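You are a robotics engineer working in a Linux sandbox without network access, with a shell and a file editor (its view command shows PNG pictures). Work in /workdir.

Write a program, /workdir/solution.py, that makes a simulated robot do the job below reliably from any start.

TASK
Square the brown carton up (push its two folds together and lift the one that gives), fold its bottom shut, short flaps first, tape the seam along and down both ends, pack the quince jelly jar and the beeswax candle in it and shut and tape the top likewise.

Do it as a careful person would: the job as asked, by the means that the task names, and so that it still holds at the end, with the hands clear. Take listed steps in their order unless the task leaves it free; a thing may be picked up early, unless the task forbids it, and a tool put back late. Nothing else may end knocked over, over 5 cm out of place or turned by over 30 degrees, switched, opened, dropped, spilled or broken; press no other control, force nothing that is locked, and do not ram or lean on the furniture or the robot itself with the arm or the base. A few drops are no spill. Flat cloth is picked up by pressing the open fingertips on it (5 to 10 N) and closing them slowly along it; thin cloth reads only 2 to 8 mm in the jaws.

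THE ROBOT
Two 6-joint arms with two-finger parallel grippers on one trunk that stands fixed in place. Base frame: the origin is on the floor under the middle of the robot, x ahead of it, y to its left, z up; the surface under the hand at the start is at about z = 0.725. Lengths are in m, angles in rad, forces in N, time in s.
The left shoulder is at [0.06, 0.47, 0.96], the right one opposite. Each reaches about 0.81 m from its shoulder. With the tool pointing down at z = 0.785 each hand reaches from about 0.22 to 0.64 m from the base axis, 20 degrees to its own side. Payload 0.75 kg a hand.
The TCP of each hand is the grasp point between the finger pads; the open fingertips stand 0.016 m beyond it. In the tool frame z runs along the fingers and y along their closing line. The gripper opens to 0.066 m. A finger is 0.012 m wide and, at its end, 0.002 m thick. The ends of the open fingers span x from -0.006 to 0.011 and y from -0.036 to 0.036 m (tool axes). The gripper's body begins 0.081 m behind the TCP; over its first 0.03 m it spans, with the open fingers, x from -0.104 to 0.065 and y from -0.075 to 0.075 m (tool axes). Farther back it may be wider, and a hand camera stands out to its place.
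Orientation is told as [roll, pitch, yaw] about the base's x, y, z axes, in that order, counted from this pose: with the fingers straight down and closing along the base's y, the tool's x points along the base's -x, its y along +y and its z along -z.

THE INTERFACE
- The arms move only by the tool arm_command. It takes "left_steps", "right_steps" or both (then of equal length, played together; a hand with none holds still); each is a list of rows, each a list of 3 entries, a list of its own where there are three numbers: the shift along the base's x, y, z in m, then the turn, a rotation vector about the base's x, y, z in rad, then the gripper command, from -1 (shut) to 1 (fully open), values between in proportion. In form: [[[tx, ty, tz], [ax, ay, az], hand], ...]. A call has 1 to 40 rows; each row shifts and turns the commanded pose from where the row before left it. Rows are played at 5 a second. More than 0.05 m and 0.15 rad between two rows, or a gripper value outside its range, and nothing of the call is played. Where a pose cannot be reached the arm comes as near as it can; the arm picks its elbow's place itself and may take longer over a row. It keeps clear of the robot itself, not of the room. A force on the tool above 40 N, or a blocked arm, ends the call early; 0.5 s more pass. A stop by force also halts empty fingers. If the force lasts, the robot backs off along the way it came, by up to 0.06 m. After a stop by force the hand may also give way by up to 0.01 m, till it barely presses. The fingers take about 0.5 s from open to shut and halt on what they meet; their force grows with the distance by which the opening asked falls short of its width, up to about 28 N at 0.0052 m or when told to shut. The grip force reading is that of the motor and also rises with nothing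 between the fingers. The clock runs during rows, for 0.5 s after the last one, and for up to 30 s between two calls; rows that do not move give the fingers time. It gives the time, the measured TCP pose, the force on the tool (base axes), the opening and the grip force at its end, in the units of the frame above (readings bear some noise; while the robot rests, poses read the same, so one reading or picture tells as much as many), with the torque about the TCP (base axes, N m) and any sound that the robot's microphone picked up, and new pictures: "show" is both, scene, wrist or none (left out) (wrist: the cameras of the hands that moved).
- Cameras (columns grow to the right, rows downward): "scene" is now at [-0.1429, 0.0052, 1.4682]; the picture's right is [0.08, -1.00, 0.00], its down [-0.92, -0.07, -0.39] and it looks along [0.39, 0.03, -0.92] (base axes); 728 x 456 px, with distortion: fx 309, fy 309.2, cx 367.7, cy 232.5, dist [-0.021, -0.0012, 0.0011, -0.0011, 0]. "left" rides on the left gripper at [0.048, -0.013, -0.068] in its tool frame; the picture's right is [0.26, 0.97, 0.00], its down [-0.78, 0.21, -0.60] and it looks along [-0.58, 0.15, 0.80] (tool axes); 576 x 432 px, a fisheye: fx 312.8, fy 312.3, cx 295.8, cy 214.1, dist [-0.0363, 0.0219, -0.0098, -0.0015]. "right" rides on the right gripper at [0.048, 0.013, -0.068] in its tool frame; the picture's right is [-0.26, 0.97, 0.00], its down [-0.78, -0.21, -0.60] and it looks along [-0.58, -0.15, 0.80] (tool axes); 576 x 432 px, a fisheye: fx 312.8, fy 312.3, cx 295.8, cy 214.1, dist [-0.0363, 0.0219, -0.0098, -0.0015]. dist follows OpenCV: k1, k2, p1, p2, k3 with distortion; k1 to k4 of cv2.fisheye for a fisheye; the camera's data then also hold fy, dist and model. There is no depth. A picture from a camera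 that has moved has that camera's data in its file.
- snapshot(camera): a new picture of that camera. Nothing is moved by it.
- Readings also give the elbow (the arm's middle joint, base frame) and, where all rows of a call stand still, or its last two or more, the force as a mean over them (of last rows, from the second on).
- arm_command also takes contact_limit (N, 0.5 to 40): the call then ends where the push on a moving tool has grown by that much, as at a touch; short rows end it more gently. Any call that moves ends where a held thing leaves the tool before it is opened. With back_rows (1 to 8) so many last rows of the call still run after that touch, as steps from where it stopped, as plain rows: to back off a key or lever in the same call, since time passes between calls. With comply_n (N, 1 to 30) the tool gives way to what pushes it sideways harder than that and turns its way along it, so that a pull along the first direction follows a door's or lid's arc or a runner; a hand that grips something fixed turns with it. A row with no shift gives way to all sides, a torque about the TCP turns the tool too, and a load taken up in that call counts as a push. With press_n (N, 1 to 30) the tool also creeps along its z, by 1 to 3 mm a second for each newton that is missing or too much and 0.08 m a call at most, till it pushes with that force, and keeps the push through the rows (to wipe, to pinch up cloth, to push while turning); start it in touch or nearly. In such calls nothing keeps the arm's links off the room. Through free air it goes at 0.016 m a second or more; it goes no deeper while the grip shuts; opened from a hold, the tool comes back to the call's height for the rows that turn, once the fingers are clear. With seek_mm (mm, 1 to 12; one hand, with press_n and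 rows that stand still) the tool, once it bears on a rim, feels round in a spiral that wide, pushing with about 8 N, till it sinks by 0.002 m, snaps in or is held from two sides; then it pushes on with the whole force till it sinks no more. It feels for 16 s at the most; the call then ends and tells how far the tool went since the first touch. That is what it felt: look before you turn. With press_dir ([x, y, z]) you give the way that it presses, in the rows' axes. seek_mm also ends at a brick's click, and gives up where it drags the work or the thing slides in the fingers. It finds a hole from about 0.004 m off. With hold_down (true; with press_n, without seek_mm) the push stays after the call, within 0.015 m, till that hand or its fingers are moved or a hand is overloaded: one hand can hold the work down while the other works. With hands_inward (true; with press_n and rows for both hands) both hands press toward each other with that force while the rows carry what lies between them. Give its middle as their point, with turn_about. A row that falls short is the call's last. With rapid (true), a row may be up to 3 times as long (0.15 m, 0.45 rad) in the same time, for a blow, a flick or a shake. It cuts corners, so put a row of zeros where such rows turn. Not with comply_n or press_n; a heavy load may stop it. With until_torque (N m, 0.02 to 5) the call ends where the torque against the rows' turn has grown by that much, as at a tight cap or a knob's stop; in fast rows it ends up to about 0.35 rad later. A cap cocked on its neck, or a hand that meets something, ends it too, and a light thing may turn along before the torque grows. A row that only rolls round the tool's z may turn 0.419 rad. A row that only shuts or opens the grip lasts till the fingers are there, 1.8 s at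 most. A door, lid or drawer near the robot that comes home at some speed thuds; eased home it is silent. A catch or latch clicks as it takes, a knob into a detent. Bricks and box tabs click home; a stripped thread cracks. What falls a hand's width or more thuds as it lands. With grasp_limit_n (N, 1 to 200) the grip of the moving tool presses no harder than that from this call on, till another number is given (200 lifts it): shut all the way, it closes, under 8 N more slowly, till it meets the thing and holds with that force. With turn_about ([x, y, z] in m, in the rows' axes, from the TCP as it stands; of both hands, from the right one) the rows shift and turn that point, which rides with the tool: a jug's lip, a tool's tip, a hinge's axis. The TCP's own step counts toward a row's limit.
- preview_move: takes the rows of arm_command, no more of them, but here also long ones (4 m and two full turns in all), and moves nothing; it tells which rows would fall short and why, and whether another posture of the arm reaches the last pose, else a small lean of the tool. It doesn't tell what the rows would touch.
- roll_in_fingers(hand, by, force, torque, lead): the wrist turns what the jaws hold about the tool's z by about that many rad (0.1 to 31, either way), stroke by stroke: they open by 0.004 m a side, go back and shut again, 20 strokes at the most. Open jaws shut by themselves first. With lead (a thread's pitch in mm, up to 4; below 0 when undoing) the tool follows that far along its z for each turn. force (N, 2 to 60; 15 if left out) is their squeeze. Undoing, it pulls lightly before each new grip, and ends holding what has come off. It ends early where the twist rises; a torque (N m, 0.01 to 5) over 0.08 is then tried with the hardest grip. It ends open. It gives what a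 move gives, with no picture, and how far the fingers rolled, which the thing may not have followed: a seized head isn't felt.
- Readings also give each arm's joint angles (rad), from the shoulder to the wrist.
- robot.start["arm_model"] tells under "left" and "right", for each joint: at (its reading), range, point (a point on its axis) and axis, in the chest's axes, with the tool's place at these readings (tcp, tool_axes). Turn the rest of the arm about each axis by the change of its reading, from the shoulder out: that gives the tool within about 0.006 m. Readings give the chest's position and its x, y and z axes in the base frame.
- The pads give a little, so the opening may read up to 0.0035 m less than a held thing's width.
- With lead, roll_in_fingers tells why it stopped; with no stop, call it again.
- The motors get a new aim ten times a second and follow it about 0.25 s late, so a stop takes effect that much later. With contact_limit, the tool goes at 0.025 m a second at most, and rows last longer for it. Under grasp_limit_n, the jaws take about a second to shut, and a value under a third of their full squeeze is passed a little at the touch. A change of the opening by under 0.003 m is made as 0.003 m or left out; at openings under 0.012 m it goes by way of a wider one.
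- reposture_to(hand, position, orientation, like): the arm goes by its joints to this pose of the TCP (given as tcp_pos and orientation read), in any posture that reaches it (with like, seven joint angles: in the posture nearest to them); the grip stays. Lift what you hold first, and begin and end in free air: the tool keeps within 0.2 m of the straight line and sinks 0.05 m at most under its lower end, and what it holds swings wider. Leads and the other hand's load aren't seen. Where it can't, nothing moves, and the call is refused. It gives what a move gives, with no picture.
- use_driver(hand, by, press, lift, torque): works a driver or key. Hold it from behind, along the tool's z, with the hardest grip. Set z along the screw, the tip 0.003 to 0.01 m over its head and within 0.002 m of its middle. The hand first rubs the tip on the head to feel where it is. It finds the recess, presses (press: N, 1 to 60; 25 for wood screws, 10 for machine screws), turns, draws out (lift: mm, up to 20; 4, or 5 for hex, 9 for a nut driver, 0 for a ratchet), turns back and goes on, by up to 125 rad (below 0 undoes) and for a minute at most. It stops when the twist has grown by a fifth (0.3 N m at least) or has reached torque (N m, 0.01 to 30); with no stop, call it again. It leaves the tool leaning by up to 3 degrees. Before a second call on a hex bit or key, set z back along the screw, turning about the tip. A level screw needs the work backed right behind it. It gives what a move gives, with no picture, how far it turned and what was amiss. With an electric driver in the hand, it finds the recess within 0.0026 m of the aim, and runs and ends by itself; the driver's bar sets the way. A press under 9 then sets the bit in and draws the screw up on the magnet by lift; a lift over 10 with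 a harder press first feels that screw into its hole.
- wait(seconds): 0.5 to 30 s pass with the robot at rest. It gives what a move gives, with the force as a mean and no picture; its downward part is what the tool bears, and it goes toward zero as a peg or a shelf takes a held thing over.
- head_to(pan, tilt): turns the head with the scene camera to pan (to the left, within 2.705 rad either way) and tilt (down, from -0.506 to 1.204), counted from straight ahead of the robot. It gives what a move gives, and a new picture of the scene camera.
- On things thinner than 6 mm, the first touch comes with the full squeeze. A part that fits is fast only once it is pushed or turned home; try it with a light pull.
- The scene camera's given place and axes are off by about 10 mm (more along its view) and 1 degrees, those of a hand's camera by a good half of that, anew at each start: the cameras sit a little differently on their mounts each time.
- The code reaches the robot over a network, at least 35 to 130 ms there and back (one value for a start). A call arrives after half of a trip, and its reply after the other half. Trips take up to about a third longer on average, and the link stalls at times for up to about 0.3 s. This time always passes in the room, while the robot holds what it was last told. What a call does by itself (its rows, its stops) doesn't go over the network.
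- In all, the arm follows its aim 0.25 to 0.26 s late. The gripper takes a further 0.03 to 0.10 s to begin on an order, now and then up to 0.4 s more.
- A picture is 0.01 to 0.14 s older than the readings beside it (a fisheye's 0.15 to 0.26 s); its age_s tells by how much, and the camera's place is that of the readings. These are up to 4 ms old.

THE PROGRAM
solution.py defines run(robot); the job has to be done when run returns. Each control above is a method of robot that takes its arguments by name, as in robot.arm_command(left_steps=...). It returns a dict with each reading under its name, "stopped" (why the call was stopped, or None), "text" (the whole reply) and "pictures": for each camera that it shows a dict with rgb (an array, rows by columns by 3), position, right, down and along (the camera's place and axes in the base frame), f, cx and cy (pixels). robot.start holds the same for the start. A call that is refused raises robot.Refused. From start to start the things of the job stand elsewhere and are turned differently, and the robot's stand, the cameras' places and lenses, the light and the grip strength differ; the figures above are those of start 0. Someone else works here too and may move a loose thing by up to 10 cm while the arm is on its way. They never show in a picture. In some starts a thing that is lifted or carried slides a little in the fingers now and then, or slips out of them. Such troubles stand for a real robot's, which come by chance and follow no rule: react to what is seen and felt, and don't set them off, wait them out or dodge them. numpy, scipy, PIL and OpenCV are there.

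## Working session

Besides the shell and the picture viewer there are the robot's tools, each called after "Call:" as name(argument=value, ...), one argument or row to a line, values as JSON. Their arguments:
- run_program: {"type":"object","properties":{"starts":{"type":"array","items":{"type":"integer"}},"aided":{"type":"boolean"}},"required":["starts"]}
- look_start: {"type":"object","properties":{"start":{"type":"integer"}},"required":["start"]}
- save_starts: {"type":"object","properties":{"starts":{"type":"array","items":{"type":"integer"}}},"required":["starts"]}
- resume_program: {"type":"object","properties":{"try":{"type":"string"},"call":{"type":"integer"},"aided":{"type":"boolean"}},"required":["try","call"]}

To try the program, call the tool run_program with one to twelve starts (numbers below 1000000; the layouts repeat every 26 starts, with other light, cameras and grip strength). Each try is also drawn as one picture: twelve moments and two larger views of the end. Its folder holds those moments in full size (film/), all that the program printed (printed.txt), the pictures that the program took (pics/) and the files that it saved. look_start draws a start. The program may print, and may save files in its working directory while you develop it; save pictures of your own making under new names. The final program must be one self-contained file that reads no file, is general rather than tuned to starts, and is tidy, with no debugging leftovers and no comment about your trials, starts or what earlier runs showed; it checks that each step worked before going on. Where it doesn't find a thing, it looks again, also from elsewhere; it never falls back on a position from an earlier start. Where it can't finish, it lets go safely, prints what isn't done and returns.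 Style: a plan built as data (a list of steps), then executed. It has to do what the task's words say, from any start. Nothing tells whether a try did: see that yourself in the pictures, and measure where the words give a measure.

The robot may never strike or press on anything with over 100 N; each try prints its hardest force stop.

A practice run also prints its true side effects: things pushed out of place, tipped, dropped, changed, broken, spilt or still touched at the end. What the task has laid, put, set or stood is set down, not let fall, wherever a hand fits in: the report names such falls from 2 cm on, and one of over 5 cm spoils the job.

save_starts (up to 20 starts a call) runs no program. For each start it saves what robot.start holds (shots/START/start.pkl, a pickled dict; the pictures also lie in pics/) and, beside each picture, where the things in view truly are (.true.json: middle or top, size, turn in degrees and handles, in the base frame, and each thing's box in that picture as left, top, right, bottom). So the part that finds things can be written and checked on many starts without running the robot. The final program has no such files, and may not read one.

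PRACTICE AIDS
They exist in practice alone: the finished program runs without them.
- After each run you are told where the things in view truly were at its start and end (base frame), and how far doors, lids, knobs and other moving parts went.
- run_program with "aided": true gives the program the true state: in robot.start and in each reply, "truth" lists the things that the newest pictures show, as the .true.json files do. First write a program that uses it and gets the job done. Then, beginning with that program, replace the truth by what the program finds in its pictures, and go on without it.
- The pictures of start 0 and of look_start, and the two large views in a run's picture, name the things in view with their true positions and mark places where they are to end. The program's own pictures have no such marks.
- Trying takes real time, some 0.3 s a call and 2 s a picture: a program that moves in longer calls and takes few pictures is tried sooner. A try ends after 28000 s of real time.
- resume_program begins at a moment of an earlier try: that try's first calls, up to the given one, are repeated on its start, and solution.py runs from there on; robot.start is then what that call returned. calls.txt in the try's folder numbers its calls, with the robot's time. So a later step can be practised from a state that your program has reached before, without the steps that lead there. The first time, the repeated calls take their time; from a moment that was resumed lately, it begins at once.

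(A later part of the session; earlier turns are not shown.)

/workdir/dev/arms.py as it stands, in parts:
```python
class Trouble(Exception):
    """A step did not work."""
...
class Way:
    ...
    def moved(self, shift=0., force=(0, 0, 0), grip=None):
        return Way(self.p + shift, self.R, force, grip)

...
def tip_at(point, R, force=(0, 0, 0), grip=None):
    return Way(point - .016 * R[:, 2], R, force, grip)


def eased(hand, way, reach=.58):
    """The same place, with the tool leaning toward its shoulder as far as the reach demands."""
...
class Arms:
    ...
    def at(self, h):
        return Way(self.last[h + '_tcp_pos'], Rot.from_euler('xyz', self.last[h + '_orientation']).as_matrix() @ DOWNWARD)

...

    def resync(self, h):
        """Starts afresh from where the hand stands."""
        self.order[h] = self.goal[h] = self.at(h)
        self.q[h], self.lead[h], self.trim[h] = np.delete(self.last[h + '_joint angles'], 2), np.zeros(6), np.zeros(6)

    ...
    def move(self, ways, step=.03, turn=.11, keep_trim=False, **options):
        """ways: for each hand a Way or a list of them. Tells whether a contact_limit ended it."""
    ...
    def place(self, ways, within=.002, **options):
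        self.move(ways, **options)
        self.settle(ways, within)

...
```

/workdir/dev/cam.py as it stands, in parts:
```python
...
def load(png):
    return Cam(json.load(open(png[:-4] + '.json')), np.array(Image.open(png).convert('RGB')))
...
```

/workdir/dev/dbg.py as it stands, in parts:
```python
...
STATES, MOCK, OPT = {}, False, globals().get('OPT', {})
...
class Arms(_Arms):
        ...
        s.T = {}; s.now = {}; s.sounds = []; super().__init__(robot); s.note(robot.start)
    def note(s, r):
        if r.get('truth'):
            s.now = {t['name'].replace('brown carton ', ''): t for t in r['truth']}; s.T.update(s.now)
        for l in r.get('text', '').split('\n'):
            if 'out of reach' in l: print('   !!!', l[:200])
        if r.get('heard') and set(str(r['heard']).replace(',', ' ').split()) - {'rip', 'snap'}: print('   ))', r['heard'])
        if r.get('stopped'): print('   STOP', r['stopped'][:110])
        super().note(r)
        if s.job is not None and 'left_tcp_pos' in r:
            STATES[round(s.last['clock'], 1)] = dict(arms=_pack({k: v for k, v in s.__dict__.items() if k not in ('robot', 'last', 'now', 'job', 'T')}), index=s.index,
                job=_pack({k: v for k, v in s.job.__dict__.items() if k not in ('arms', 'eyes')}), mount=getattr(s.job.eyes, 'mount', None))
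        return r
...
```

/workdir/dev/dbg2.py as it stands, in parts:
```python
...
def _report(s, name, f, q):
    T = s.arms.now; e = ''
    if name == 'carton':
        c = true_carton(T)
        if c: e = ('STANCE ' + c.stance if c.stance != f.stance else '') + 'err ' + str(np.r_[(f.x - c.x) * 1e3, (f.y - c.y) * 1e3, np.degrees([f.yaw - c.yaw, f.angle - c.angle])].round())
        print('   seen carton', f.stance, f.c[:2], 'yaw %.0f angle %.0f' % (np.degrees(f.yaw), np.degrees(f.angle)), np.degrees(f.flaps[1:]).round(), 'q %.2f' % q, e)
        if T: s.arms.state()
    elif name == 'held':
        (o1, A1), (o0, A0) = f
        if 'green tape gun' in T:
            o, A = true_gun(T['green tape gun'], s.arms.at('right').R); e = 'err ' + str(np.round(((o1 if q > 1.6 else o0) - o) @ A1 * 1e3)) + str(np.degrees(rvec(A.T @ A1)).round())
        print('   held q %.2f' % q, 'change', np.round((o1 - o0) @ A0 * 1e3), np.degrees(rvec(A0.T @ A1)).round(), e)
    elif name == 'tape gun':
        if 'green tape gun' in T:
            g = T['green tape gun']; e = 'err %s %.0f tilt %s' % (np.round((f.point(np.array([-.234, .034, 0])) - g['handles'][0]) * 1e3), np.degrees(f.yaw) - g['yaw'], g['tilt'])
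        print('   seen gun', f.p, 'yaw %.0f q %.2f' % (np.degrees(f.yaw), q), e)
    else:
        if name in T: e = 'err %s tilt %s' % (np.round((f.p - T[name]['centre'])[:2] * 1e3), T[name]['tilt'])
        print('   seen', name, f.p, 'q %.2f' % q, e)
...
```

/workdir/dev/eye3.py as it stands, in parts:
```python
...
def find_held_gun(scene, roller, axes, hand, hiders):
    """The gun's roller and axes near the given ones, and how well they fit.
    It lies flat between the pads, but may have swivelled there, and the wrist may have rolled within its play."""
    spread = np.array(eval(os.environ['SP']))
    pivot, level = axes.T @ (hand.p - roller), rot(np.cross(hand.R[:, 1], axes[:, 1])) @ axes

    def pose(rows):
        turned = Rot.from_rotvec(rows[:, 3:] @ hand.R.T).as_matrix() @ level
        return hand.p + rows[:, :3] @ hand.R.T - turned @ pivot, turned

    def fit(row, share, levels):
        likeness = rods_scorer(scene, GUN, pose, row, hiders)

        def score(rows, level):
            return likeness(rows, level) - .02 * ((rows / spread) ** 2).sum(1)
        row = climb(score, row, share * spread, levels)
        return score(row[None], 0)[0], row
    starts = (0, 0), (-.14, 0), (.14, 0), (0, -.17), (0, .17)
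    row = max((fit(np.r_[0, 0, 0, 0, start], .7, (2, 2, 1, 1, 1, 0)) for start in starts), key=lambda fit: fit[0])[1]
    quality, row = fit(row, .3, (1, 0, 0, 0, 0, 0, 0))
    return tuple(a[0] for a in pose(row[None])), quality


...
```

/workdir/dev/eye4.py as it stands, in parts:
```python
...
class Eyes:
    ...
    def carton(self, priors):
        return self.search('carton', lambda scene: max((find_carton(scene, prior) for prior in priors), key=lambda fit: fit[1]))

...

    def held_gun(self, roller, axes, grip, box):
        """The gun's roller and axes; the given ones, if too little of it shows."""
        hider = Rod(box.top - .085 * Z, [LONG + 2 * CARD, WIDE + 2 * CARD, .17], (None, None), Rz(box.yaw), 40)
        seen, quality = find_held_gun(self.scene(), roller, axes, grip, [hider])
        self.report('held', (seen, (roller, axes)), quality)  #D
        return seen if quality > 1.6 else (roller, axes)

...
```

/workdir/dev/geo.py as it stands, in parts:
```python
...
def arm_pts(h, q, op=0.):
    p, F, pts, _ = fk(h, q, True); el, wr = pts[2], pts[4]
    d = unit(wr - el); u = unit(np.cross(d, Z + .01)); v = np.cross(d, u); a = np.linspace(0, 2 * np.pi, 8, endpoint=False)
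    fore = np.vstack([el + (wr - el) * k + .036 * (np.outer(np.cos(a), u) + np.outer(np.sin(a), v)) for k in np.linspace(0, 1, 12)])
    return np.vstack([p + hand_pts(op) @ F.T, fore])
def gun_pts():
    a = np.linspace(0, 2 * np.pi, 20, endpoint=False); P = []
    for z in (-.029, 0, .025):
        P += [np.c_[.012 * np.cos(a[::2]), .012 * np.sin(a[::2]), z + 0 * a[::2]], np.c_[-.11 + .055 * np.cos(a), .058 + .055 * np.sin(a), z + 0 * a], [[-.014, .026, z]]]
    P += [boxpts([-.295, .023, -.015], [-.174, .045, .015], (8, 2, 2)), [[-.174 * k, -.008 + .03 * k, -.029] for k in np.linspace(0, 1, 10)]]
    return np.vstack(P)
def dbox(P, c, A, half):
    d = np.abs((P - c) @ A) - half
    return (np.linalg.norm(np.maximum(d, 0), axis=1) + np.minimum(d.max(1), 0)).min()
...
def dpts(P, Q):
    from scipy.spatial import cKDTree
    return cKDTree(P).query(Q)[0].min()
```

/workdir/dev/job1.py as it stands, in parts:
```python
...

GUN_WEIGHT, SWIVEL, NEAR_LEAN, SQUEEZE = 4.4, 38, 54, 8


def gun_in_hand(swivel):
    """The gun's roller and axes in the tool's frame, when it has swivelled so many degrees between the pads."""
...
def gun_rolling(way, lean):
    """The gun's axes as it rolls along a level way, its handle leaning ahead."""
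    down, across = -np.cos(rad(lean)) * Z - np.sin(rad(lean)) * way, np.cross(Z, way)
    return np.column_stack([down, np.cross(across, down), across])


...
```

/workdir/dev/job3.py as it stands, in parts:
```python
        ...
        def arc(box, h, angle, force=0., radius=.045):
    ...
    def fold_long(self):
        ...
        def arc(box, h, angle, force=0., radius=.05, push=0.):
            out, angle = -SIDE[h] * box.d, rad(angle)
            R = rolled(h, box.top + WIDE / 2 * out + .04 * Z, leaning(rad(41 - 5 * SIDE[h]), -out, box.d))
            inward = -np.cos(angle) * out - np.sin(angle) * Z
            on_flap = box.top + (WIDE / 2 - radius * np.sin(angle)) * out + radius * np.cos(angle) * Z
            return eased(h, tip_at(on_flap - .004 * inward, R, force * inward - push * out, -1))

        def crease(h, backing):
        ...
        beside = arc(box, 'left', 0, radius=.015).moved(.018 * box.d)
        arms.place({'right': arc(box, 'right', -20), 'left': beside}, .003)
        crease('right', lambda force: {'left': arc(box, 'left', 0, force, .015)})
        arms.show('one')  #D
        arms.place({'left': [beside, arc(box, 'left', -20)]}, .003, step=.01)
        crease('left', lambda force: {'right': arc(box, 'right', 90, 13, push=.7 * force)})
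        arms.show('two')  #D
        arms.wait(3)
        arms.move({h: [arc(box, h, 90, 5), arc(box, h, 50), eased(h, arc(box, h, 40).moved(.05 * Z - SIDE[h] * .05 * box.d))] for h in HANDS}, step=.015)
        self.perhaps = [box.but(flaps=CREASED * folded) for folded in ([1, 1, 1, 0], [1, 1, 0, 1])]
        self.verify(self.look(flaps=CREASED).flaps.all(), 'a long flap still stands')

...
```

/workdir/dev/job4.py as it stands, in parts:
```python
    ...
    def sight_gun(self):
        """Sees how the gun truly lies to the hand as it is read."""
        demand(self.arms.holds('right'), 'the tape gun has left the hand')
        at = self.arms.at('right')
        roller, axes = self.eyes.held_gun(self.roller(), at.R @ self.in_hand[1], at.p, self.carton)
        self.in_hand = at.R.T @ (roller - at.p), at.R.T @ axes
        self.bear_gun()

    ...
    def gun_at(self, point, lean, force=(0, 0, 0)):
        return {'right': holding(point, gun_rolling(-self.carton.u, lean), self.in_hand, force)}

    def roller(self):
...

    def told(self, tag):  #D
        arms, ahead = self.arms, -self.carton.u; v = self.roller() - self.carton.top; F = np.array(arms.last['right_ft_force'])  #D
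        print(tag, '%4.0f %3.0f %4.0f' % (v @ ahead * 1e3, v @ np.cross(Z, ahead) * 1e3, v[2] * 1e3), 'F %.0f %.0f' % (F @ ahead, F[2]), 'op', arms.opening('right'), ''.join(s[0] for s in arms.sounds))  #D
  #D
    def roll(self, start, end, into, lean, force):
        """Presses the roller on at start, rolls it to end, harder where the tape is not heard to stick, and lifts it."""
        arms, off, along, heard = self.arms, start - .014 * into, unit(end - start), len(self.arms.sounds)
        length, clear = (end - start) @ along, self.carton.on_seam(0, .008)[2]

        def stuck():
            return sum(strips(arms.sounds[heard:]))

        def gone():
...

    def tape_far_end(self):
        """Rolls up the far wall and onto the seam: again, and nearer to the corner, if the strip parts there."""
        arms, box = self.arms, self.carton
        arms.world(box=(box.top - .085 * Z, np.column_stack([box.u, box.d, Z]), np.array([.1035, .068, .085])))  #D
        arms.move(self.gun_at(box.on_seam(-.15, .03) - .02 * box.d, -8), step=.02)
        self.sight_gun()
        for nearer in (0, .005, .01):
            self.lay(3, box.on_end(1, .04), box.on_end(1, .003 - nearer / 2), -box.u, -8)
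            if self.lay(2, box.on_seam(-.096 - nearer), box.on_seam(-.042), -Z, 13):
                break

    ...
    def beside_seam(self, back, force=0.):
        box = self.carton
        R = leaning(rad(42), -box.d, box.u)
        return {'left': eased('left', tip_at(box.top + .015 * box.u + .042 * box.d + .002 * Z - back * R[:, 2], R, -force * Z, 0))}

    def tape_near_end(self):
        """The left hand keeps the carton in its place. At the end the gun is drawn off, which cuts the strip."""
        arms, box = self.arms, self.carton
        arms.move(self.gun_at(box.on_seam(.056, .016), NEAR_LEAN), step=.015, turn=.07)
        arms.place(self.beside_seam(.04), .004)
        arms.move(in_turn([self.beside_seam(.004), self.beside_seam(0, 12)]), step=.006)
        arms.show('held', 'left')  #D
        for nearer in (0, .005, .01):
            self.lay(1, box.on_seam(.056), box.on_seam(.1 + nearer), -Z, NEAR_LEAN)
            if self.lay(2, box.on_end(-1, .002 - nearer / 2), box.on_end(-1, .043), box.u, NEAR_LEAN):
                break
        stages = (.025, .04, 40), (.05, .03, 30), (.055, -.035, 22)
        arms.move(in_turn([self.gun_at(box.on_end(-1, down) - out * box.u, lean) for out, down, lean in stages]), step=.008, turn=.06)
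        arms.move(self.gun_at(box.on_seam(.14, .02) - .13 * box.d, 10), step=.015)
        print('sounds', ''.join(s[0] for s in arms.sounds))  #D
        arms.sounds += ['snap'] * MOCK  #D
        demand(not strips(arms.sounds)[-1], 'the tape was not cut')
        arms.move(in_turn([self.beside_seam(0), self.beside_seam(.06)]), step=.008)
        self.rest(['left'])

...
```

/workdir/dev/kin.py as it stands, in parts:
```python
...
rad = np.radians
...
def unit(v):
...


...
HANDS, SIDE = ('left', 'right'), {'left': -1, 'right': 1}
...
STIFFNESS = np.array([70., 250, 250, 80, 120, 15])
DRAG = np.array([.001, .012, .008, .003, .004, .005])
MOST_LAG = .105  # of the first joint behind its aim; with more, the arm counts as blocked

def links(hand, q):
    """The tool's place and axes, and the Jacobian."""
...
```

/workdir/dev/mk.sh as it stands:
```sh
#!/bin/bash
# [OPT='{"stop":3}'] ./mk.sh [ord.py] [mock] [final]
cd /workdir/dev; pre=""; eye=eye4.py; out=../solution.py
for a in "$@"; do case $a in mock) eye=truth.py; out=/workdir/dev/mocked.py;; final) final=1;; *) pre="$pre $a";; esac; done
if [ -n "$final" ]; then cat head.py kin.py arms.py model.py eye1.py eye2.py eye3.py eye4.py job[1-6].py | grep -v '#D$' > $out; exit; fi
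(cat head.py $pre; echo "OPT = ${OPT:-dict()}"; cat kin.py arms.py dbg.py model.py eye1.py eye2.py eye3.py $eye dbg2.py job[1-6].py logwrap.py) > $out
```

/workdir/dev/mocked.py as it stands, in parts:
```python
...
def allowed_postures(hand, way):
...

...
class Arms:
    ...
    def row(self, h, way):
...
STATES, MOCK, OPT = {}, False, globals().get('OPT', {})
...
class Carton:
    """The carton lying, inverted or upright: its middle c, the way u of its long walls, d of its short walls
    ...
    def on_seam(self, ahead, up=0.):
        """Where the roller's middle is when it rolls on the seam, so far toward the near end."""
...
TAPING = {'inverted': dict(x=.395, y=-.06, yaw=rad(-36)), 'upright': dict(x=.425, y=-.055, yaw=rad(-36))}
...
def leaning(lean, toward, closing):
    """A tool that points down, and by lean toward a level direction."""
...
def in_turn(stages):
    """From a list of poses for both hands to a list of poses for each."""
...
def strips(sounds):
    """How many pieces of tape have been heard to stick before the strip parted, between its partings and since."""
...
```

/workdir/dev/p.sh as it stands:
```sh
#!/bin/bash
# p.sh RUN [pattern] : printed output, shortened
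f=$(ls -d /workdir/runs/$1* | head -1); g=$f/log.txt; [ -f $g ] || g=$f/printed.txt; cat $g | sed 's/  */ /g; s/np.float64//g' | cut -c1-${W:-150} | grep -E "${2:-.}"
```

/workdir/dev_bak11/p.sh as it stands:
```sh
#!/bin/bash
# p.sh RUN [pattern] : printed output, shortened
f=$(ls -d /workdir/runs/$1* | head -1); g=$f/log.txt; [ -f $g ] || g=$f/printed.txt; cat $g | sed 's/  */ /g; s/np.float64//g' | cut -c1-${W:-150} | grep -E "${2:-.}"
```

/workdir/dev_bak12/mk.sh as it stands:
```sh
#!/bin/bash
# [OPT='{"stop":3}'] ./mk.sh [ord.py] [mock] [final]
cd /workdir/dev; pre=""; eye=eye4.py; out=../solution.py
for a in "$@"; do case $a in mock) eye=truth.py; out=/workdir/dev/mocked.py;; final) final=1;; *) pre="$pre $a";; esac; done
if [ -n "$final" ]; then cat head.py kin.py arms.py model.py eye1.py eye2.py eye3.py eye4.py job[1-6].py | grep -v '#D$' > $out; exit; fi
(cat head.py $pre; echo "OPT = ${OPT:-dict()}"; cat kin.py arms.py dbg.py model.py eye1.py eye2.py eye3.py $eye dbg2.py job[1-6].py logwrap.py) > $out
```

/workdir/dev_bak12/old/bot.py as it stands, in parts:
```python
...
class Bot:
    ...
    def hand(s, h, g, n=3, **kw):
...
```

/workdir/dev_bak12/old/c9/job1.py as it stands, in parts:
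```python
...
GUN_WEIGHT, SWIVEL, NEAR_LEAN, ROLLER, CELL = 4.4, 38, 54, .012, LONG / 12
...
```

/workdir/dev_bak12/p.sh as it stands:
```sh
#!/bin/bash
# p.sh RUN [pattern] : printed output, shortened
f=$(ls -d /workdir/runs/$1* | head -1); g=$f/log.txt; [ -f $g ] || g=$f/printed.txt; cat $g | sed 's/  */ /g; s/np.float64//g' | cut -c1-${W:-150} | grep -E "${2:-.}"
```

```bash
cd /workdir/dev; W=120 ./p.sh 087_start21 'STEP (4|5) |crease ' | head -24; python3 tc.py 087_start21 215 268 | cut -c1-130
```

```text
==== STEP 4 fold_long t 203.4
crease right 10 0.048 5.0
crease right 19 0.046 6
crease right 31 0.044 6
crease right 43 0.042 6
crease right 58 0.042 6
crease right 73 0.044 6
crease left -3 0.052 5.0
crease left 0 0.052 7.5
crease left 1 0.051 10.0
crease left 15 0.049 12.5
crease left 25 0.046 11.5
crease left 29 0.045 10.5
crease left 56 0.056 13.0
crease left 68 0.079 12.0
==== STEP 5 hold_shut t 254.1
==== STEP 5 hold_shut t 528.9
==== STEP 5 hold_shut t 743.4
==== STEP 5 hold_shut t 1121.8
==== STEP 5 hold_shut t 1141.9
==== STEP 5 hold_shut t 1171.7
==== STEP 5 hold_shut t 1206.4
215.6 box 393 -68 -40  87 t91 [117 117  29  -2] L    3  77  13 F  4  7 -1 R   -4 -50  45 F -0-10  4  
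216.6 box 393 -68 -40  87 t91 [117 117  41  -2] L    3  77  13 F  1  7  0 R   -4 -42  39 F  0-10  3  
217.6 box 393 -68 -40  87 t90 [117 117  55  -2] L    3  77  13 F -3  8  0 R   -4 -35  32 F  0-11  3  
218.7 box 393 -68 -40  87 t90 [117 116  69  -1] L    3  77  13 F -1  6  0 R   -3 -27  24 F  0 -8  5  
219.9 box 393 -68 -40  87 t90 [115 115  84  -1] L    3  76  14 F  5  5  0 R   -2 -20  14 F  0 -5  4  
222.0 box 395 -66 -40  87 t90 [115 115  91  -1] L    4  77  13 F  6  2 -1 R   -2 -17   7 F -0 -5 20  
223.8 box 395 -66 -40  87 t90 [115 114  91  -1] L    1  84  40 F -0 -0 -1 R   -2 -17   7 F  1 -2 21  
224.6 box 395 -66 -40  87 t90 [115 114  91  -1] L    5  85  49 F  7 -0  1 R   -2 -17   7 F  1 -2 21  
225.4 box 395 -66 -40  87 t90 [115 114  91  -1] L    4  85  46 F  7  1 -0 R   -2 -17   7 F -0 -2 20  
226.6 box 395 -66 -40  87 t90 [115 114  91   1] L    5  76  48 F  6  3  1 R   -2 -17   7 F -0 -4 23  
227.9 box 394 -66 -40  87 t90 [115 114  91   8] L    5  72  51 F -2  7  1 R   -1 -17   7 F -0 -8 21  
228.9 box 394 -66 -40  87 t90 [115 114  91  12] L    6  69  51 F -3  9  2 R   -1 -17   7 F  1-11 23  
229.9 box 394 -66 -40  87 t90 [115 114  91  15] L    5  68  51 F -4 10  2 R   -1 -17   7 F -1-11 23  
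230.9 box 393 -68 -40  87 t90 [115 114  91  33] L    5  58  49 F -3 11  1 R   -1 -14   7 F -0-10 20  
232.2 box 393 -67 -40  87 t90 [115 114  91  50] L    6  51  43 F  8  9  4 R   -0 -14   7 F -0-11 21  
233.2 box 393 -67 -40  87 t90 [115 114  91  54] L    5  48  41 F -2  9  4 R   -1 -14   7 F  0 -8 22  
234.2 box 393 -68 -40  87 t90 [115 114  91  79] L   -2  22  33 F  2  5  6 R   -1 -13   7 F -1 -6 19  
235.6 box 394 -67 -40  87 t90 [116 114  91  77] L   -9  -7  30 F -6  2 21 R   -1 -14   7 F -0 -3 19  
237.8 box 394 -67 -40  87 t90 [117 114  91  80] L   -5  -5  28 F -7  0 23 R   -1 -14   7 F  1 -1 17  
241.4 box 394 -67 -40  87 t90 [117 114  91  80] L   -4  -5  28 F -7 -0 22 R   -0 -14   7 F  1 -2 18  
244.3 box 423 -38 -43  87 t90 [104 104  54  45] L    0  45  92 F  2  0 -1 R   -1-127  91 F -0  3 -1  
245.1 box 423 -38 -43  87 t90 [104 104  54  45] L    0  45  93 F  5  1 -0 R   -1-128  91 F  0  4 -0  
249.7 box 423 -38 -43  87 t90 [104 104  54  45] L -363 285  88 F  2  1 -0 R  205-329  77 F  2  3  1  
254.1 box 423 -38 -43  87 t90 [104 104  54  45] L -363 286  88 F  2  1 -0 R  204-330  77 F  1  2 -1  
262.5 box 423 -38 -43  87 t90 [104 104  54  45] L  -58  -0 106 F -4  1 -0 R  204-330  77 F  1  1 -0  
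264.0 box 423 -38 -43  87 t90 [104 104  54  45] L  -60   0  56 F  0 -0  1 R  204-330  77 F  1  1  0  
264.9 box 423 -38 -43  87 t90 [104 104  54  45] L  -59  -0  39 F  4 -2 -0 R  204-330  77 F  1  2  0  
265.7 box 423 -38 -43  87 t90 [104 104  54  45] L  -59  -0  50 F  5 -0  1 R  204-330  77 F  2  2  0  
```

```bash
cd /workdir/dev; python3 - <<'EOF'
def sub(f, *pairs):
    s = open(f).read()
    for a, b in zip(pairs[::2], pairs[1::2]):
        assert s.count(a) == 1, (f, a, s.count(a)); s = s.replace(a, b)
    open(f, 'w').write(s)
open('ed.py', 'w').write('''def sub(f, *pairs):
    s = open(f).read()
    for a, b in zip(pairs[::2], pairs[1::2]):
        assert s.count(a) == 1, (f, a, s.count(a)); s = s.replace(a, b)
    open(f, 'w').write(s)
def between(f, a, b, new):
    s = open(f).read(); i = s.index(a); j = s.index(b, i + 1) if b else len(s)
    open(f, 'w').write(s[:i] + new + s[j:])
''')
from ed import *
sub('eye3.py', "np.array(eval(os.environ['SP']))", "np.array([.006, .0035, .005, .06, .11, .13])")
sub('eye4.py', "def held_gun(self, roller, axes, grip, box):", "def held_gun(self, roller, axes, hand, box):", "roller, axes, grip, [hider])", "roller, axes, hand, [hider])")
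sub('job4.py', "at.R @ self.in_hand[1], at.p, self.carton)", "at.R @ self.in_hand[1], at, self.carton)")
sub('kin.py', "DRAG = np.array([.001, .012, .008, .003, .004, .005])\n", "DRAG, FRICTION = np.array([[.001, .012, .008, .003, .004, .005], [.5, .7, .9, .15, .7, .04]])\n")
sub('arms.py', '''    def resync(self, h):
''', '''    def push(self, h, point, way):
        """The force that a point of the hand's load exerts along a way, told by the joints with the least friction."""
        at, (weight, centre) = self.at(h), self.load[h]
        joints = links(h, np.delete(self.last[h + '_joint angles'], 2))[2].T / FRICTION[:, None]
        lever = joints @ np.r_[way, np.cross(point - at.p, way)]
        felt = np.r_[self.last[h + '_ft_force'], self.last[h + '_ft_torque']] + weight * np.r_[Z, np.cross(at.R @ centre, Z)]
        return -lever @ joints @ felt / (lever @ lever)

    def resync(self, h):
''')
sub('job1.py', "GUN_WEIGHT, SWIVEL, NEAR_LEAN, SQUEEZE = 4.4, 38, 54, 8\n", """GUN_WEIGHT, SWIVEL, NEAR_LEAN, SQUEEZE = 4.4, 38, 54, 8
# The roller's push, at first and where the tape does not stick. A harder one on a wall would twist the gun in the hand.
SEAM_FORCES, WALL_FORCES = (7, 9, 11, 13), (3.6, 4.3, 5)
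""")
sub('job4.py', "gun_rolling(-self.carton.u, lean)", "gun_rolling(np.cross(Z, self.carton.d), lean)",
 "'F %.0f %.0f' % (F @ ahead, F[2])", "'F %.1f %.0f' % (arms.push('right', self.roller(), ahead), F[2])")
between('job4.py', '    def roll(self', '    def tape_far_end', '''    def roll(self, start, end, into, lean, again):
        """Presses the roller on at start, rolls it to end, harder where the tape is not heard to stick, and lifts it."""
        arms, off, along, heard = self.arms, start - .014 * into, unit(end - start), len(self.arms.sounds)
        length, clear, on_wall = (end - start) @ along, self.carton.on_seam(0, .008)[2], not into[2]
        force, *harder = (WALL_FORCES if on_wall else SEAM_FORCES)[again:]

        def stuck():
            return sum(strips(arms.sounds[heard:]))

        def gone():
            return (self.roller() - start) @ along

        def press(aim):
            """Tells how much deeper the roller has to be aimed. On the seam, friction hides the force; the arm's lag tells it."""
            arms.move(self.gun_at(start + aim * along + depth * into, lean, force * into), step=.0035, turn=.03)
            if on_wall or not aim: self.told('press')  #D
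            if MOCK: return 0  #D
            if on_wall:
                return .0035 * np.clip(force - arms.push('right', self.roller(), into), -3, 3)
            return .8 * np.clip((self.roller() - start) @ into - depth, -.01, .01)
        arms.shift('right', max(0, clear - self.roller()[2]) * Z, step=.012)
        arms.place(self.gun_at(np.r_[off[:2], max(off[2], clear)], lean), .004, step=.015, turn=.07)
        self.sight_gun()
        arms.place(self.gun_at(off, lean), step=.012, turn=.07)
        depth = 0.
        for _ in range(3 + on_wall):
            lacking = press(0)
            depth += lacking
            if abs(lacking) < .0024:
                break
        before = self.roller()
        self.sight_gun()
        depth += (self.roller() - before) @ into
        if on_wall or gone() > .007:
            depth += press(0) * on_wall
        aim = gone()
        count, due = stuck(), aim + (CELL + .002 if stuck() else .6 * CELL)
        while aim < length + .009 and gone() < length - .002:
            if due < gone() < length - .012 and harder:
                force = harder.pop(0)
                print('harder', force)  #D
            else:
                aim += np.clip(length - gone(), .004, .008)
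            depth += np.clip(press(aim), -.005, .003) * on_wall
            if stuck() != count:
                count, due = stuck(), gone() + CELL + .002
        self.told('rolled'); arms.sounds += ['rip'] * 9 * MOCK  #D
        last = start + gone() * along + min(depth, (self.roller() - start) @ into) * into
        arms.move(in_turn([self.gun_at(last - up * into, lean) for up in (0, .016)]), step=.006)

    def lay(self, pieces, start, end, into, lean):
        """Rolls till at least so many pieces stick in one pass: if need be again, harder, and from a little elsewhere.
        Tells whether they have joined on to the strip."""
        along, sounds, first = unit(end - start), self.arms.sounds, len(self.arms.sounds)
        for again, back, aside in ((0, 0, 0), (1, .007, 0), (1, -.005, .008), (0, .007, -.008), (1, 0, .015), (2, 0, -.015)):
            shift, heard = aside * self.carton.d, len(sounds)
            self.roll(start + shift - back * along, end + shift, into, lean, again)
            if max(strips(sounds[heard:])) >= pieces:
                return strips(sounds[first:])[0] > 0
        raise Trouble('the tape would not stick')

''')
sub('job4.py', "R = leaning(rad(42), -box.d, box.u)", "R = leaning(rad(45), -box.d, box.u)", "box.top + .015 * box.u + .042 * box.d", "box.top + .03 * box.u + .016 * box.d", "self.beside_seam(0, 12)", "self.beside_seam(0, 16)")
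sub('job3.py', """            return eased(h, tip_at(on_flap - .004 * inward, R, force * inward - push * out, -1))
""", """            return eased(h, tip_at(on_flap - .004 * inward, R, force * unit(inward - .6 * np.sin(angle) * Z) - push * out, -1))
""", """        arms.move({h: [arc(box, h, 90, 5), arc(box, h, 50), eased(h, arc(box, h, 40).moved(.05 * Z - SIDE[h] * .05 * box.d))] for h in HANDS}, step=.015)
""", """        arms.move({h: [eased(h, arms.at(h).moved(up * Z - SIDE[h] * out * box.d)) for out, up in ((0, 0), (.012, .035), (.02, .065), (.06, .085))]
                   for h in HANDS}, step=.015)
""")
EOF
./mk.sh mock; NEAR=.012 python3 mock.py ../shots/7 | grep -E 'STEP|near|!!|Setback|Done|Not' | cut -c1-150 | uniq | head -70
```

```text
==== STEP 0 begin t 0.0
==== STEP 1 square t 4.6
==== STEP 2 stand t 61.8
   ## near stand:1178 {'left-board': 0.01}
   ## near stand:1179 {'left-board': 0.009, 'right-board': 0.011}
   ## near set_grip:281 {'left-board': 0.01, 'right-board': 0.011}
==== STEP 3 fold_short t 89.9
==== STEP 4 fold_long t 116.4
==== STEP 5 hold_shut t 145.2
==== STEP 6 take_gun t 160.8
==== STEP 7 tape_far_end t 187.8
==== STEP 8 tape_seam t 215.9
   ## near tape_seam:1481 {'left-box': -0.027}
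==== STEP 9 tape_near_end t 252.1
   ## near tape_near_end:1496 {'left-box': -0.015}
   ## near tape_near_end:1508 {'left-box': -0.016}
==== STEP 10 return_gun t 306.5
   ## near lay_gun:1373 {'gun-table': -0.001}
   ## near set_grip:281 {'gun-table': 0.003}
   ## near swivel_gun:1332 {'gun-board': 0.0, 'gun-table': -0.132}
==== STEP 11 check_tape t 336.3
==== STEP 12 straighten t 336.3
==== STEP 13 lay_down t 364.4
==== STEP 14 stand t 394.2
==== STEP 15 pack t 424.3
==== STEP 16 pack t 456.2
==== STEP 17 fold_short t 496.5
==== STEP 18 fold_long t 523.2
==== STEP 19 hold_shut t 552.8
   ## near hold_shut:1277 {'left-board': 0.002}
==== STEP 20 take_gun t 568.4
==== STEP 21 tape_far_end t 595.4
==== STEP 22 tape_seam t 624.4
   ## near tape_seam:1481 {'left-board': 0.0, 'left-box': -0.023}
==== STEP 23 tape_near_end t 659.6
   ## near tape_near_end:1496 {'left-box': -0.019, 'gun-left': 0.005}
   ## near roll:1425 {'gun-left': 0.005}
   ## near roll:1426 {'gun-left': 0.007}
   ## near roll:1426 {'gun-left': 0.006}
   ## near roll:1428 {'gun-left': 0.006}
   ## near press:1419 {'gun-left': 0.007}
   ## near press:1419 {'gun-box': 0.012}
   ## near tape_near_end:1508 {'left-box': -0.018}
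==== STEP 24 return_gun t 714.4
   ## near lay_gun:1373 {'gun-table': -0.0}
   ## near set_grip:281 {'gun-table': 0.003}
   ## near swivel_gun:1332 {'gun-board': 0.001, 'gun-table': -0.131}
==== STEP 25 check_tape t 744.0
==== STEP 26 end t 744.0
Done.
```

```bash
cd /workdir/dev; python3 - <<'EOF'
from ed import *
sub('dbg.py', "    def note(s, r):\n", """    def row(s, h, way):
        if MOCK and OPT.get('stiff'): way = way.moved(grip=way.grip); s.load[h], l = None, s.load[h]; r = super().row(h, way); s.load[h] = l; return r
        return super().row(h, way)
    def note(s, r):
""")
EOF
OPT='{"stiff":1}' ./mk.sh mock; NEAR=.02 python3 mock.py ../shots/7 | grep -E 'STEP|near|!!|Setback|Done|Not' | cut -c1-150 | uniq | sed -n '/STEP 5/,/STEP 10/p; /STEP 19/,/STEP 24/p'; grep -n "def arm_pts" -A22 geo.py | head -60
```

```text
==== STEP 5 hold_shut t 150.9
==== STEP 6 take_gun t 166.9
   ## near grip_gun:1298 {'right-board': 0.017}
   ## near set_grip:281 {'right-board': 0.017}
==== STEP 7 tape_far_end t 193.9
   ## near press:1422 {'gun-box': 0.017}
==== STEP 8 tape_seam t 239.4
   ## near tape_seam:1484 {'left-box': 0.007}
==== STEP 9 tape_near_end t 297.5
   ## near tape_near_end:1499 {'left-box': 0.008, 'gun-left': 0.02}
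   ## near tape_near_end:1511 {'left-box': 0.01}
==== STEP 10 return_gun t 363.2
==== STEP 19 hold_shut t 613.0
==== STEP 20 take_gun t 629.0
   ## near grip_gun:1298 {'right-board': 0.017}
   ## near set_grip:281 {'right-board': 0.017}
==== STEP 21 tape_far_end t 656.0
   ## near press:1422 {'gun-box': 0.017}
==== STEP 22 tape_seam t 699.9
   ## near tape_seam:1484 {'left-box': 0.011}
==== STEP 23 tape_near_end t 757.3
   ## near tape_near_end:1499 {'left-box': 0.01, 'gun-left': 0.01}
   ## near roll:1428 {'gun-left': 0.01}
   ## near roll:1429 {'gun-left': 0.013}
   ## near roll:1429 {'gun-left': 0.01}
   ## near roll:1429 {'gun-left': 0.011}
   ## near roll:1431 {'gun-left': 0.011}
   ## near press:1422 {'gun-left': 0.013}
   ## near press:1422 {'gun-left': 0.016}
   ## near tape_near_end:1511 {'left-box': 0.01}
==== STEP 24 return_gun t 824.9
16:def arm_pts(h, q, op=0.):
17-    p, F, pts, _ = fk(h, q, True); el, wr = pts[2], pts[4]
18-    d = unit(wr - el); u = unit(np.cross(d, Z + .01)); v = np.cross(d, u); a = np.linspace(0, 2 * np.pi, 8, endpoint=False)
19-    fore = np.vstack([el + (wr - el) * k + .036 * (np.outer(np.cos(a), u) + np.outer(np.sin(a), v)) for k in np.linspace(0, 1, 12)])
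20-    return np.vstack([p + hand_pts(op) @ F.T, fore])
21-def gun_pts():
22-    a = np.linspace(0, 2 * np.pi, 20, endpoint=False); P = []
23-    for z in (-.029, 0, .025):
24-        P += [np.c_[.012 * np.cos(a[::2]), .012 * np.sin(a[::2]), z + 0 * a[::2]], np.c_[-.11 + .055 * np.cos(a), .058 + .055 * np.sin(a), z + 0 * a], [[-.014, .026, z]]]
25-    P += [boxpts([-.295, .023, -.015], [-.174, .045, .015], (8, 2, 2)), [[-.174 * k, -.008 + .03 * k, -.029] for k in np.linspace(0, 1, 10)]]
26-    return np.vstack(P)
27-def dbox(P, c, A, half):
28-    d = np.abs((P - c) @ A) - half
29-    return (np.linalg.norm(np.maximum(d, 0), axis=1) + np.minimum(d.max(1), 0)).min()
30-def dboard(P): return dbox(P, np.array([-.1, 0, .733]), np.eye(3), np.array([.3, .7, .1]))
31-def dpts(P, Q):
32-    from scipy.spatial import cKDTree
33-    return cKDTree(P).query(Q)[0].min()
```

```bash
cd /workdir/dev; sed -i 's/box.top + .03 \* box.u + .016 \* box.d/box.top + .045 * box.u + .018 * box.d/' job4.py
OPT='{"stiff":1}' ./mk.sh mock; NEAR=.03 python3 mock.py ../shots/7 | grep -E 'STEP|near|!!|Setback|Done|Not|held' | cut -c1-150 | uniq | sed -n '/STEP 9/,/STEP 10/p; /STEP 23/,/STEP 24/p' | grep -v "{'gun-box': 0.0..}"; python3 res.py 087_start4; python3 res.py 087_start21
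```

```text
==== STEP 9 tape_near_end t 297.5
   ## near tape_near_end:1499 {'left-box': 0.005, 'gun-left': 0.02}
held l t 305.8 [ 42.  55.  46.  49.  63. -94.] p [ 0.446 -0.061  0.899] e [ 0. -1. -6.] [0. 0. 0.] F [0.3, 0.5, -0.3] op 0.033
   ## near roll:1428 {'gun-left': 0.02}
   ## near roll:1429 {'gun-left': 0.027}
   ## near roll:1429 {'gun-left': 0.02}
   ## near roll:1429 {'gun-left': 0.023}
   ## near roll:1431 {'gun-left': 0.023}
   ## near press:1422 {'gun-left': 0.028, 'gun-box': 0.029}
   ## near press:1422 {'gun-left': 0.03}
   ## near tape_near_end:1511 {'left-box': 0.005}
==== STEP 10 return_gun t 363.4
==== STEP 23 tape_near_end t 757.5
   ## near tape_near_end:1498 {'gun-left': 0.024}
   ## near tape_near_end:1499 {'left-box': 0.007, 'gun-left': 0.011}
held l t 766.0 [  41.   61.   45.   52.   56. -100.] p [ 0.475 -0.057  0.839] e [ 1. -2. -2.] [ 0. -0.  0.] F [0.3, 0.5, -0.3] op 0.033
   ## near roll:1428 {'gun-left': 0.011}
   ## near roll:1429 {'gun-left': 0.016}
   ## near roll:1429 {'gun-left': 0.012}
   ## near roll:1429 {'gun-left': 0.015}
   ## near roll:1431 {'gun-left': 0.015}
   ## near press:1422 {'gun-left': 0.018}
   ## near press:1422 {'gun-left': 0.022}
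   ## near press:1422 {'gun-left': 0.027}
   ## near press:1422 {'gun-left': 0.029}
   ## near tape_near_end:1507 {'gun-board': 0.029}
   ## near tape_near_end:1511 {'left-box': 0.007, 'gun-board': 0.029}
   ## near rest:1025 {'gun-board': 0.029}
   ## near rest:1026 {'gun-board': 0.029}
==== STEP 24 return_gun t 825.3
[(0, 'begin', 1.1, 1), (1, 'square', 14.8, 9), (2, 'stand', 148.3, 81), (3, 'fold_short', 202.7, 107), (4, 'fold_long', 235.2, 121), (5, 'hold_shut', 278.0, 147), (6, 'take_gun', 295.5, 156), (7, 'tape_far_end', 328.9, 172), (8, 'tape_seam', 372.0, 212), (9, 'tape_near_end', 410.4, 239), (5, 'hold_shut', 623.7, 407), (5, 'hold_shut', 627.2, 411), (5, 'hold_shut', 630.8, 415), (5, 'hold_shut', 634.2, 419), (5, 'hold_shut', 637.7, 423), (5, 'hold_shut', 641.1, 427)]
[(0, 'begin', 1.1, 1), (1, 'square', 14.7, 9), (2, 'stand', 119.7, 62), (3, 'fold_short', 170.5, 87), (4, 'fold_long', 203.4, 102), (5, 'hold_shut', 254.1, 135), (6, 'take_gun', 271.9, 144), (7, 'tape_far_end', 302.1, 158), (8, 'tape_seam', 486.8, 315), (5, 'hold_shut', 528.9, 331), (6, 'take_gun', 545.8, 339), (7, 'tape_far_end', 600.8, 370), (8, 'tape_seam', 720.4, 472), (5, 'hold_shut', 743.4, 480), (6, 'take_gun', 760.6, 489), (7, 'tape_far_end', 841.3, 523), (8, 'tape_seam', 885.7, 561), (9, 'tape_near_end', 929.6, 592), (5, 'hold_shut', 1121.8, 751), (5, 'hold_shut', 1141.9, 758), (5, 'hold_shut', 1171.7, 771), (6, 'take_gun', 1188.4, 778), (5, 'hold_shut', 1206.4, 788), (6, 'take_gun', 1224.0, 796)]
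```

```bash
cd /workdir/dev; sed -n 1,15p geo.py; cat > t40.py <<'EOF'
import runpy, geo, numpy as np
globals().update(runpy.run_path('mocked.py'))
GP = geo.gun_pts()
for stance in ('inverted', 'upright'):
  for dx, dy, dyaw in ((0, 0, 0), (0, .01, -4), (-.01, -.01, -4)):
    T = TAPING[stance]; box = Carton(stance, T['x'] + dx, T['y'] + dy, T['yaw'] + rad(dyaw)); o = []
    for u, d, lean in ((.015, .042, 42), (.045, .018, 45), (.03, .022, 48), (.03, .025, 50), (.015, .025, 50)):
        R = leaning(rad(lean), -box.d, box.u); w = eased('left', tip_at(box.top + u * box.u + d * box.d + .002 * Z, R))
        P = geo.arm_pts('left', allowed_postures('left', w)[0], .033); far = P[np.linalg.norm(P - w.p, axis=1) > .045]
        cl = [geo.dpts(box.on_seam(a, .008) + GP @ gun_rolling(-box.u, l).T, P) for a, l in ((.056, 54), (.075, 54), (.115, 54))]
        o.append('%s box %.0f' % (np.round(np.array(cl) * 1e3), 1e3 * geo.dbox(far, box.top - .085 * Z, np.column_stack([box.u, box.d, Z]), np.array([.1035, .068, .085]))))
    print(stance[:3], dx, dy, dyaw, *o, sep=' | ')
EOF
python3 t40.py
```

```text
"""Point models of hands, arms and the gun, for designing poses."""
from kin_old import *
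def boxpts(lo, hi, n=(3, 3, 3)):
    return np.array(np.meshgrid(*[np.linspace(a, b, k) for a, b, k in zip(lo, hi, n)])).reshape(3, -1).T
def hand_pts(op=0.):
    P = []
    for d in np.linspace(0, .09, 10):
        for s in (-1, 1):
            for x in (-.006 - d * .2, .006 + d * .2):
                P += [[x, s * op / 2, .016 - d], [x, s * min(op / 2 + .002 + d * .5, .075), .016 - d]]
    P = [np.array(P), boxpts([-.033, -.075, -.104], [.025, .075, -.079], (3, 9, 2)), boxpts([.035, -.025, -.094], [.065, .03, -.07], (2, 3, 2)),
         boxpts([-.125, -.045, -.149], [-.045, .045, -.104], (5, 5, 3))]
    a = np.linspace(0, 2 * np.pi, 10, endpoint=False)
    P += [np.c_[.036 * np.cos(a), .036 * np.sin(a), z + 0 * a] for z in np.linspace(-.11, -.23, 7)]
    return np.vstack(P)
inv | 0 | 0 | 0 | [20. 35. 70.] box 19 | [27. 36. 66.] box 11 | [23. 41. 65.] box 12 | [28. 45. 69.] box 11 | [24. 39. 65.] box 13
inv | 0 | 0.01 | -4 | [16. 31. 66.] box 18 | [23. 32. 63.] box 10 | [19. 37. 61.] box 11 | [24. 41. 65.] box 11 | [20. 34. 62.] box 13
inv | -0.01 | -0.01 | -4 | [15. 30. 65.] box 17 | [19. 29. 60.] box 9 | [17. 36. 59.] box 11 | [21. 38. 61.] box 10 | [18. 33. 60.] box 12
upr | 0 | 0 | 0 | [12. 27. 63.] box 17 | [16. 26. 58.] box 9 | [13. 32. 55.] box 10 | [18. 35. 59.] box 10 | [14. 28. 56.] box 11
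upr | 0 | 0.01 | -4 | [ 7. 23. 58.] box 16 | [14. 24. 56.] box 9 | [11. 29. 51.] box 10 | [12. 30. 53.] box 9 | [10. 24. 52.] box 11
upr | -0.01 | -0.01 | -4 | [ 6. 20. 55.] box 14 | [10. 21. 54.] box 7 | [ 9. 27. 50.] box 9 | [11. 28. 52.] box 8 | [10. 23. 50.] box 10
```

```bash
cd /workdir/runs; for r in 08*; do [ -f $r/log.txt ] && awk -v r=$r '/==== STEP/{s=$4} /seen carton (inv|upr)/ && (s=="straighten" || s=="fold_long" || s=="fold_short") {print r, s, $0}' $r/log.txt | sed 's/  */ /g; s/seen carton//; s/angle.*//' ; done
```

```text
081_start7 fold_short  inverted [ 0.392 -0.053] yaw -34 
081_start7 fold_long  inverted [ 0.391 -0.055] yaw -35 
081_start7 straighten  inverted [ 0.442 -0. ] yaw -88 
081_start7 fold_short  upright [ 0.421 -0.052] yaw -37 
081_start7 fold_long  upright [ 0.422 -0.053] yaw -36 
082_start1 fold_short  inverted [ 0.39 -0.063] yaw -38 
082_start1 fold_long  inverted [ 0.389 -0.065] yaw -38 
082_start15 fold_short  inverted [ 0.392 -0.053] yaw -36 
082_start15 fold_long  inverted [ 0.392 -0.058] yaw -37 
082_start15 straighten  inverted [0.44 0.002] yaw -89 
082_start15 fold_short  upright [ 0.425 -0.042] yaw -39 
082_start15 fold_long  upright [ 0.425 -0.043] yaw -38 
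082_start5 fold_short  inverted [ 0.394 -0.058] yaw -36 
082_start5 fold_long  inverted [ 0.395 -0.056] yaw -35 
082_start5 fold_long  inverted [ 0.395 -0.056] yaw -35 
082_start5 fold_long  inverted [ 0.384 -0.068] yaw -32 
082_start5 straighten  inverted [ 0.441 -0.006] yaw -87 
083_start5 straighten  inverted [ 0.443 -0.005] yaw -93 
085_start5 straighten  inverted [ 0.442 -0.017] yaw -86 
085_start5 straighten  inverted [ 0.442 -0.018] yaw -87 
086_start1 straighten  inverted [ 0.445 -0.002] yaw -85 
086_start1 fold_short  upright [ 0.42 -0.059] yaw -39 
086_start1 fold_long  upright [ 0.422 -0.057] yaw -38 
087_start2 fold_short  inverted [ 0.397 -0.044] yaw -34 
087_start2 fold_long  inverted [ 0.398 -0.042] yaw -35 
087_start2 straighten  inverted [0.436 0.006] yaw -87 
087_start2 fold_short  upright [ 0.424 -0.044] yaw -36 
087_start2 fold_long  upright [ 0.425 -0.043] yaw -35 
087_start21 fold_short  inverted [ 0.394 -0.066] yaw -39 
087_start21 fold_long  inverted [ 0.423 -0.039] yaw -43 
087_start4 fold_short  inverted [ 0.388 -0.054] yaw -37 
087_start4 fold_long  inverted [ 0.387 -0.055] yaw -37 
087_start9 fold_short  inverted [ 0.397 -0.053] yaw -36 
087_start9 fold_long  inverted [ 0.399 -0.051] yaw -36 
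087_start9 straighten  inverted [ 0.435 -0.012] yaw -85 
087_start9 fold_short  upright [ 0.422 -0.049] yaw -37 
087_start9 fold_long  upright [ 0.426 -0.045] yaw -36 
```

```bash
cd /workdir/dev; for s in 4 21 2; do W=170 ./p.sh 087_start$s 'Setback|at t |STOP [^T]|!!!|Not ' | cut -c1-170 | head -24; echo; done
```

```text
 STOP stopped in row 7 (left hand): the force on the tool changed by as much as was asked; the commanded pose now li
 STOP stopped in row 8 (right hand): the force on the tool changed by as much as was asked; the commanded pose now l
 STOP stopped in row 10 (left hand): the force on the tool changed by as much as was asked; the commanded pose now l
 STOP stopped in row 9 (right hand): the force on the tool changed by as much as was asked; the commanded pose now l
 STOP stopped in row 9 (left hand): the force on the tool changed by as much as was asked; the commanded pose now li
 STOP stopped in row 5 (right hand): the force on the tool changed by as much as was asked; the commanded pose now l
 STOP stopped in row 10 (left hand): the force on the tool changed by as much as was asked; the commanded pose now l
 STOP stopped in row 8 (right hand): the force on the tool changed by as much as was asked; the commanded pose now l
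 STOP stopped in row 14 (left hand): the force on the tool changed by as much as was asked; the commanded pose now l
Setback (tape the near end of the bottom): the tape would not stick
 at t 584.1 tape_near_end:1532 lay:1496
Setback (hold the bottom shut): the left hand cannot reach [ 0.374 -0.078 1.006]
 at t 623.7 hold_shut:1312 hover:1085 approach:1077 travel:249 allowed_postures:135 demand:300 demand:95
Setback (hold the bottom shut): the left hand cannot reach [ 0.375 -0.077 1.006]
 at t 627.2 hold_shut:1312 hover:1085 approach:1077 travel:249 allowed_postures:135 demand:300 demand:95
Setback (hold the bottom shut): the left hand cannot reach [ 0.375 -0.077 1.006]
 at t 630.8 hold_shut:1312 hover:1085 approach:1077 travel:249 allowed_postures:135 demand:300 demand:95
Setback (hold the bottom shut): the left hand cannot reach [ 0.375 -0.078 1.006]
 at t 634.2 hold_shut:1312 hover:1085 approach:1077 travel:249 allowed_postures:135 demand:300 demand:95
Setback (hold the bottom shut): the left hand cannot reach [ 0.375 -0.078 1.006]
 at t 637.7 hold_shut:1312 hover:1085 approach:1077 travel:249 allowed_postures:135 demand:300 demand:95
Not done: hold the bottom shut; take the tape gun; tape the far end of the bottom; tape the seam of the bottom; tape the near end of the bottom; put the tape gun back; ch

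 STOP stopped in row 7 (left hand): the force on the tool changed by as much as was asked; the commanded pose now li
 STOP stopped in row 7 (right hand): the force on the tool changed by as much as was asked; the commanded pose now l
 STOP stopped in row 7 (left hand): the force on the tool changed by as much as was asked; the commanded pose now li
 STOP stopped in row 5 (right hand): the force on the tool changed by as much as was asked; the commanded pose now l
 STOP stopped in row 3 (left hand): the force on the tool changed by as much as was asked; the commanded pose now li
 STOP stopped in row 3 (left hand): the force on the tool changed by as much as was asked; the commanded pose now li
 STOP stopped in row 6 (left hand): the force on the tool changed by as much as was asked; the commanded pose now li
 STOP stopped in row 9 (right hand): the force on the tool changed by as much as was asked; the commanded pose now l
 STOP stopped in row 9 (left hand): the force on the tool changed by as much as was asked; the commanded pose now li
 STOP stopped in row 2 (left hand): the force on the tool changed by as much as was asked; the commanded pose now li
 STOP stopped in row 2 (left hand): the force on the tool changed by as much as was asked; the commanded pose now li
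Setback (tape the seam of the bottom): the left hand cannot reach [0.399 0.087 0.948]
 at t 486.8 tape_seam:1513 move:212 next_posture:140 allowed_postures:135 demand:300 demand:95
Setback (tape the seam of the bottom): the left hand cannot reach [0.402 0.133 0.956]
 at t 720.4 tape_seam:1513 move:212 next_posture:140 allowed_postures:135 demand:300 demand:95
 STOP stopped in row 10 (right hand): the held thing left the tool; the commanded pose is now the measured one
 STOP stopped in row 6 (right hand): the arm was blocked; the commanded pose is now the measured one
Setback (tape the near end of the bottom): stopped in row 6 (right hand): the arm was blocked; the commanded pose is now the measured one
 at t 1106.6 tape_near_end:1531 lay:1493 roll:1453 shift:256 move:223 demand:300 demand:95
 STOP stopped in row 9 (right hand): the arm was blocked; the commanded pose is now the measured one
 !!! left hand out of reach, approached as far as the arm can: row 35 (row 35: the arm is stretched; short by 0.016 m and 0.105 rad)
Setback (hold the bottom shut): out of reach
 at t 1129.4 hold_shut:1312 hover:1085 approach:1077 travel:253 move:223 demand:300 demand:95
Setback (hold the bottom shut): the carton seems to give way under the hand

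 STOP stopped in row 8 (left hand): the force on the tool changed by as much as was asked; the commanded pose now li
 STOP stopped in row 8 (right hand): the force on the tool changed by as much as was asked; the commanded pose now l
 STOP stopped in row 10 (left hand): the force on the tool changed by as much as was asked; the commanded pose now l
 STOP stopped in row 7 (right hand): the force on the tool changed by as much as was asked; the commanded pose now l
 STOP stopped in row 3 (left hand): the force on the tool changed by as much as was asked; the commanded pose now li
 STOP stopped in row 9 (right hand): the force on the tool changed by as much as was asked; the commanded pose now l
 STOP stopped in row 1 (right hand): the held thing left the tool; the commanded pose is now the measured one
Setback (check the tape of the bottom): the strip of tape seems to have a gap
 at t 466.6 check_tape:1544 verify:1054 demand:300 demand:95
 STOP stopped in row 2 (right hand): the force on the tool changed by as much as was asked; the commanded pose now l
 STOP stopped in row 3 (right hand): the force on the tool changed by as much as was asked; the commanded pose now l
 STOP stopped in row 13 (right hand): the force on the tool changed by as much as was asked; the commanded pose now 
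 STOP stopped in row 10 (right hand): the force on the tool changed by as much as was asked; the commanded pose now 
 STOP stopped in row 11 (left hand): the force on the tool changed by as much as was asked; the commanded pose now l
 STOP stopped in row 11 (left hand): the force on the tool changed by as much as was asked; the commanded pose now l
 STOP stopped in row 2 (right hand): the held thing left the tool; the commanded pose is now the measured one
```

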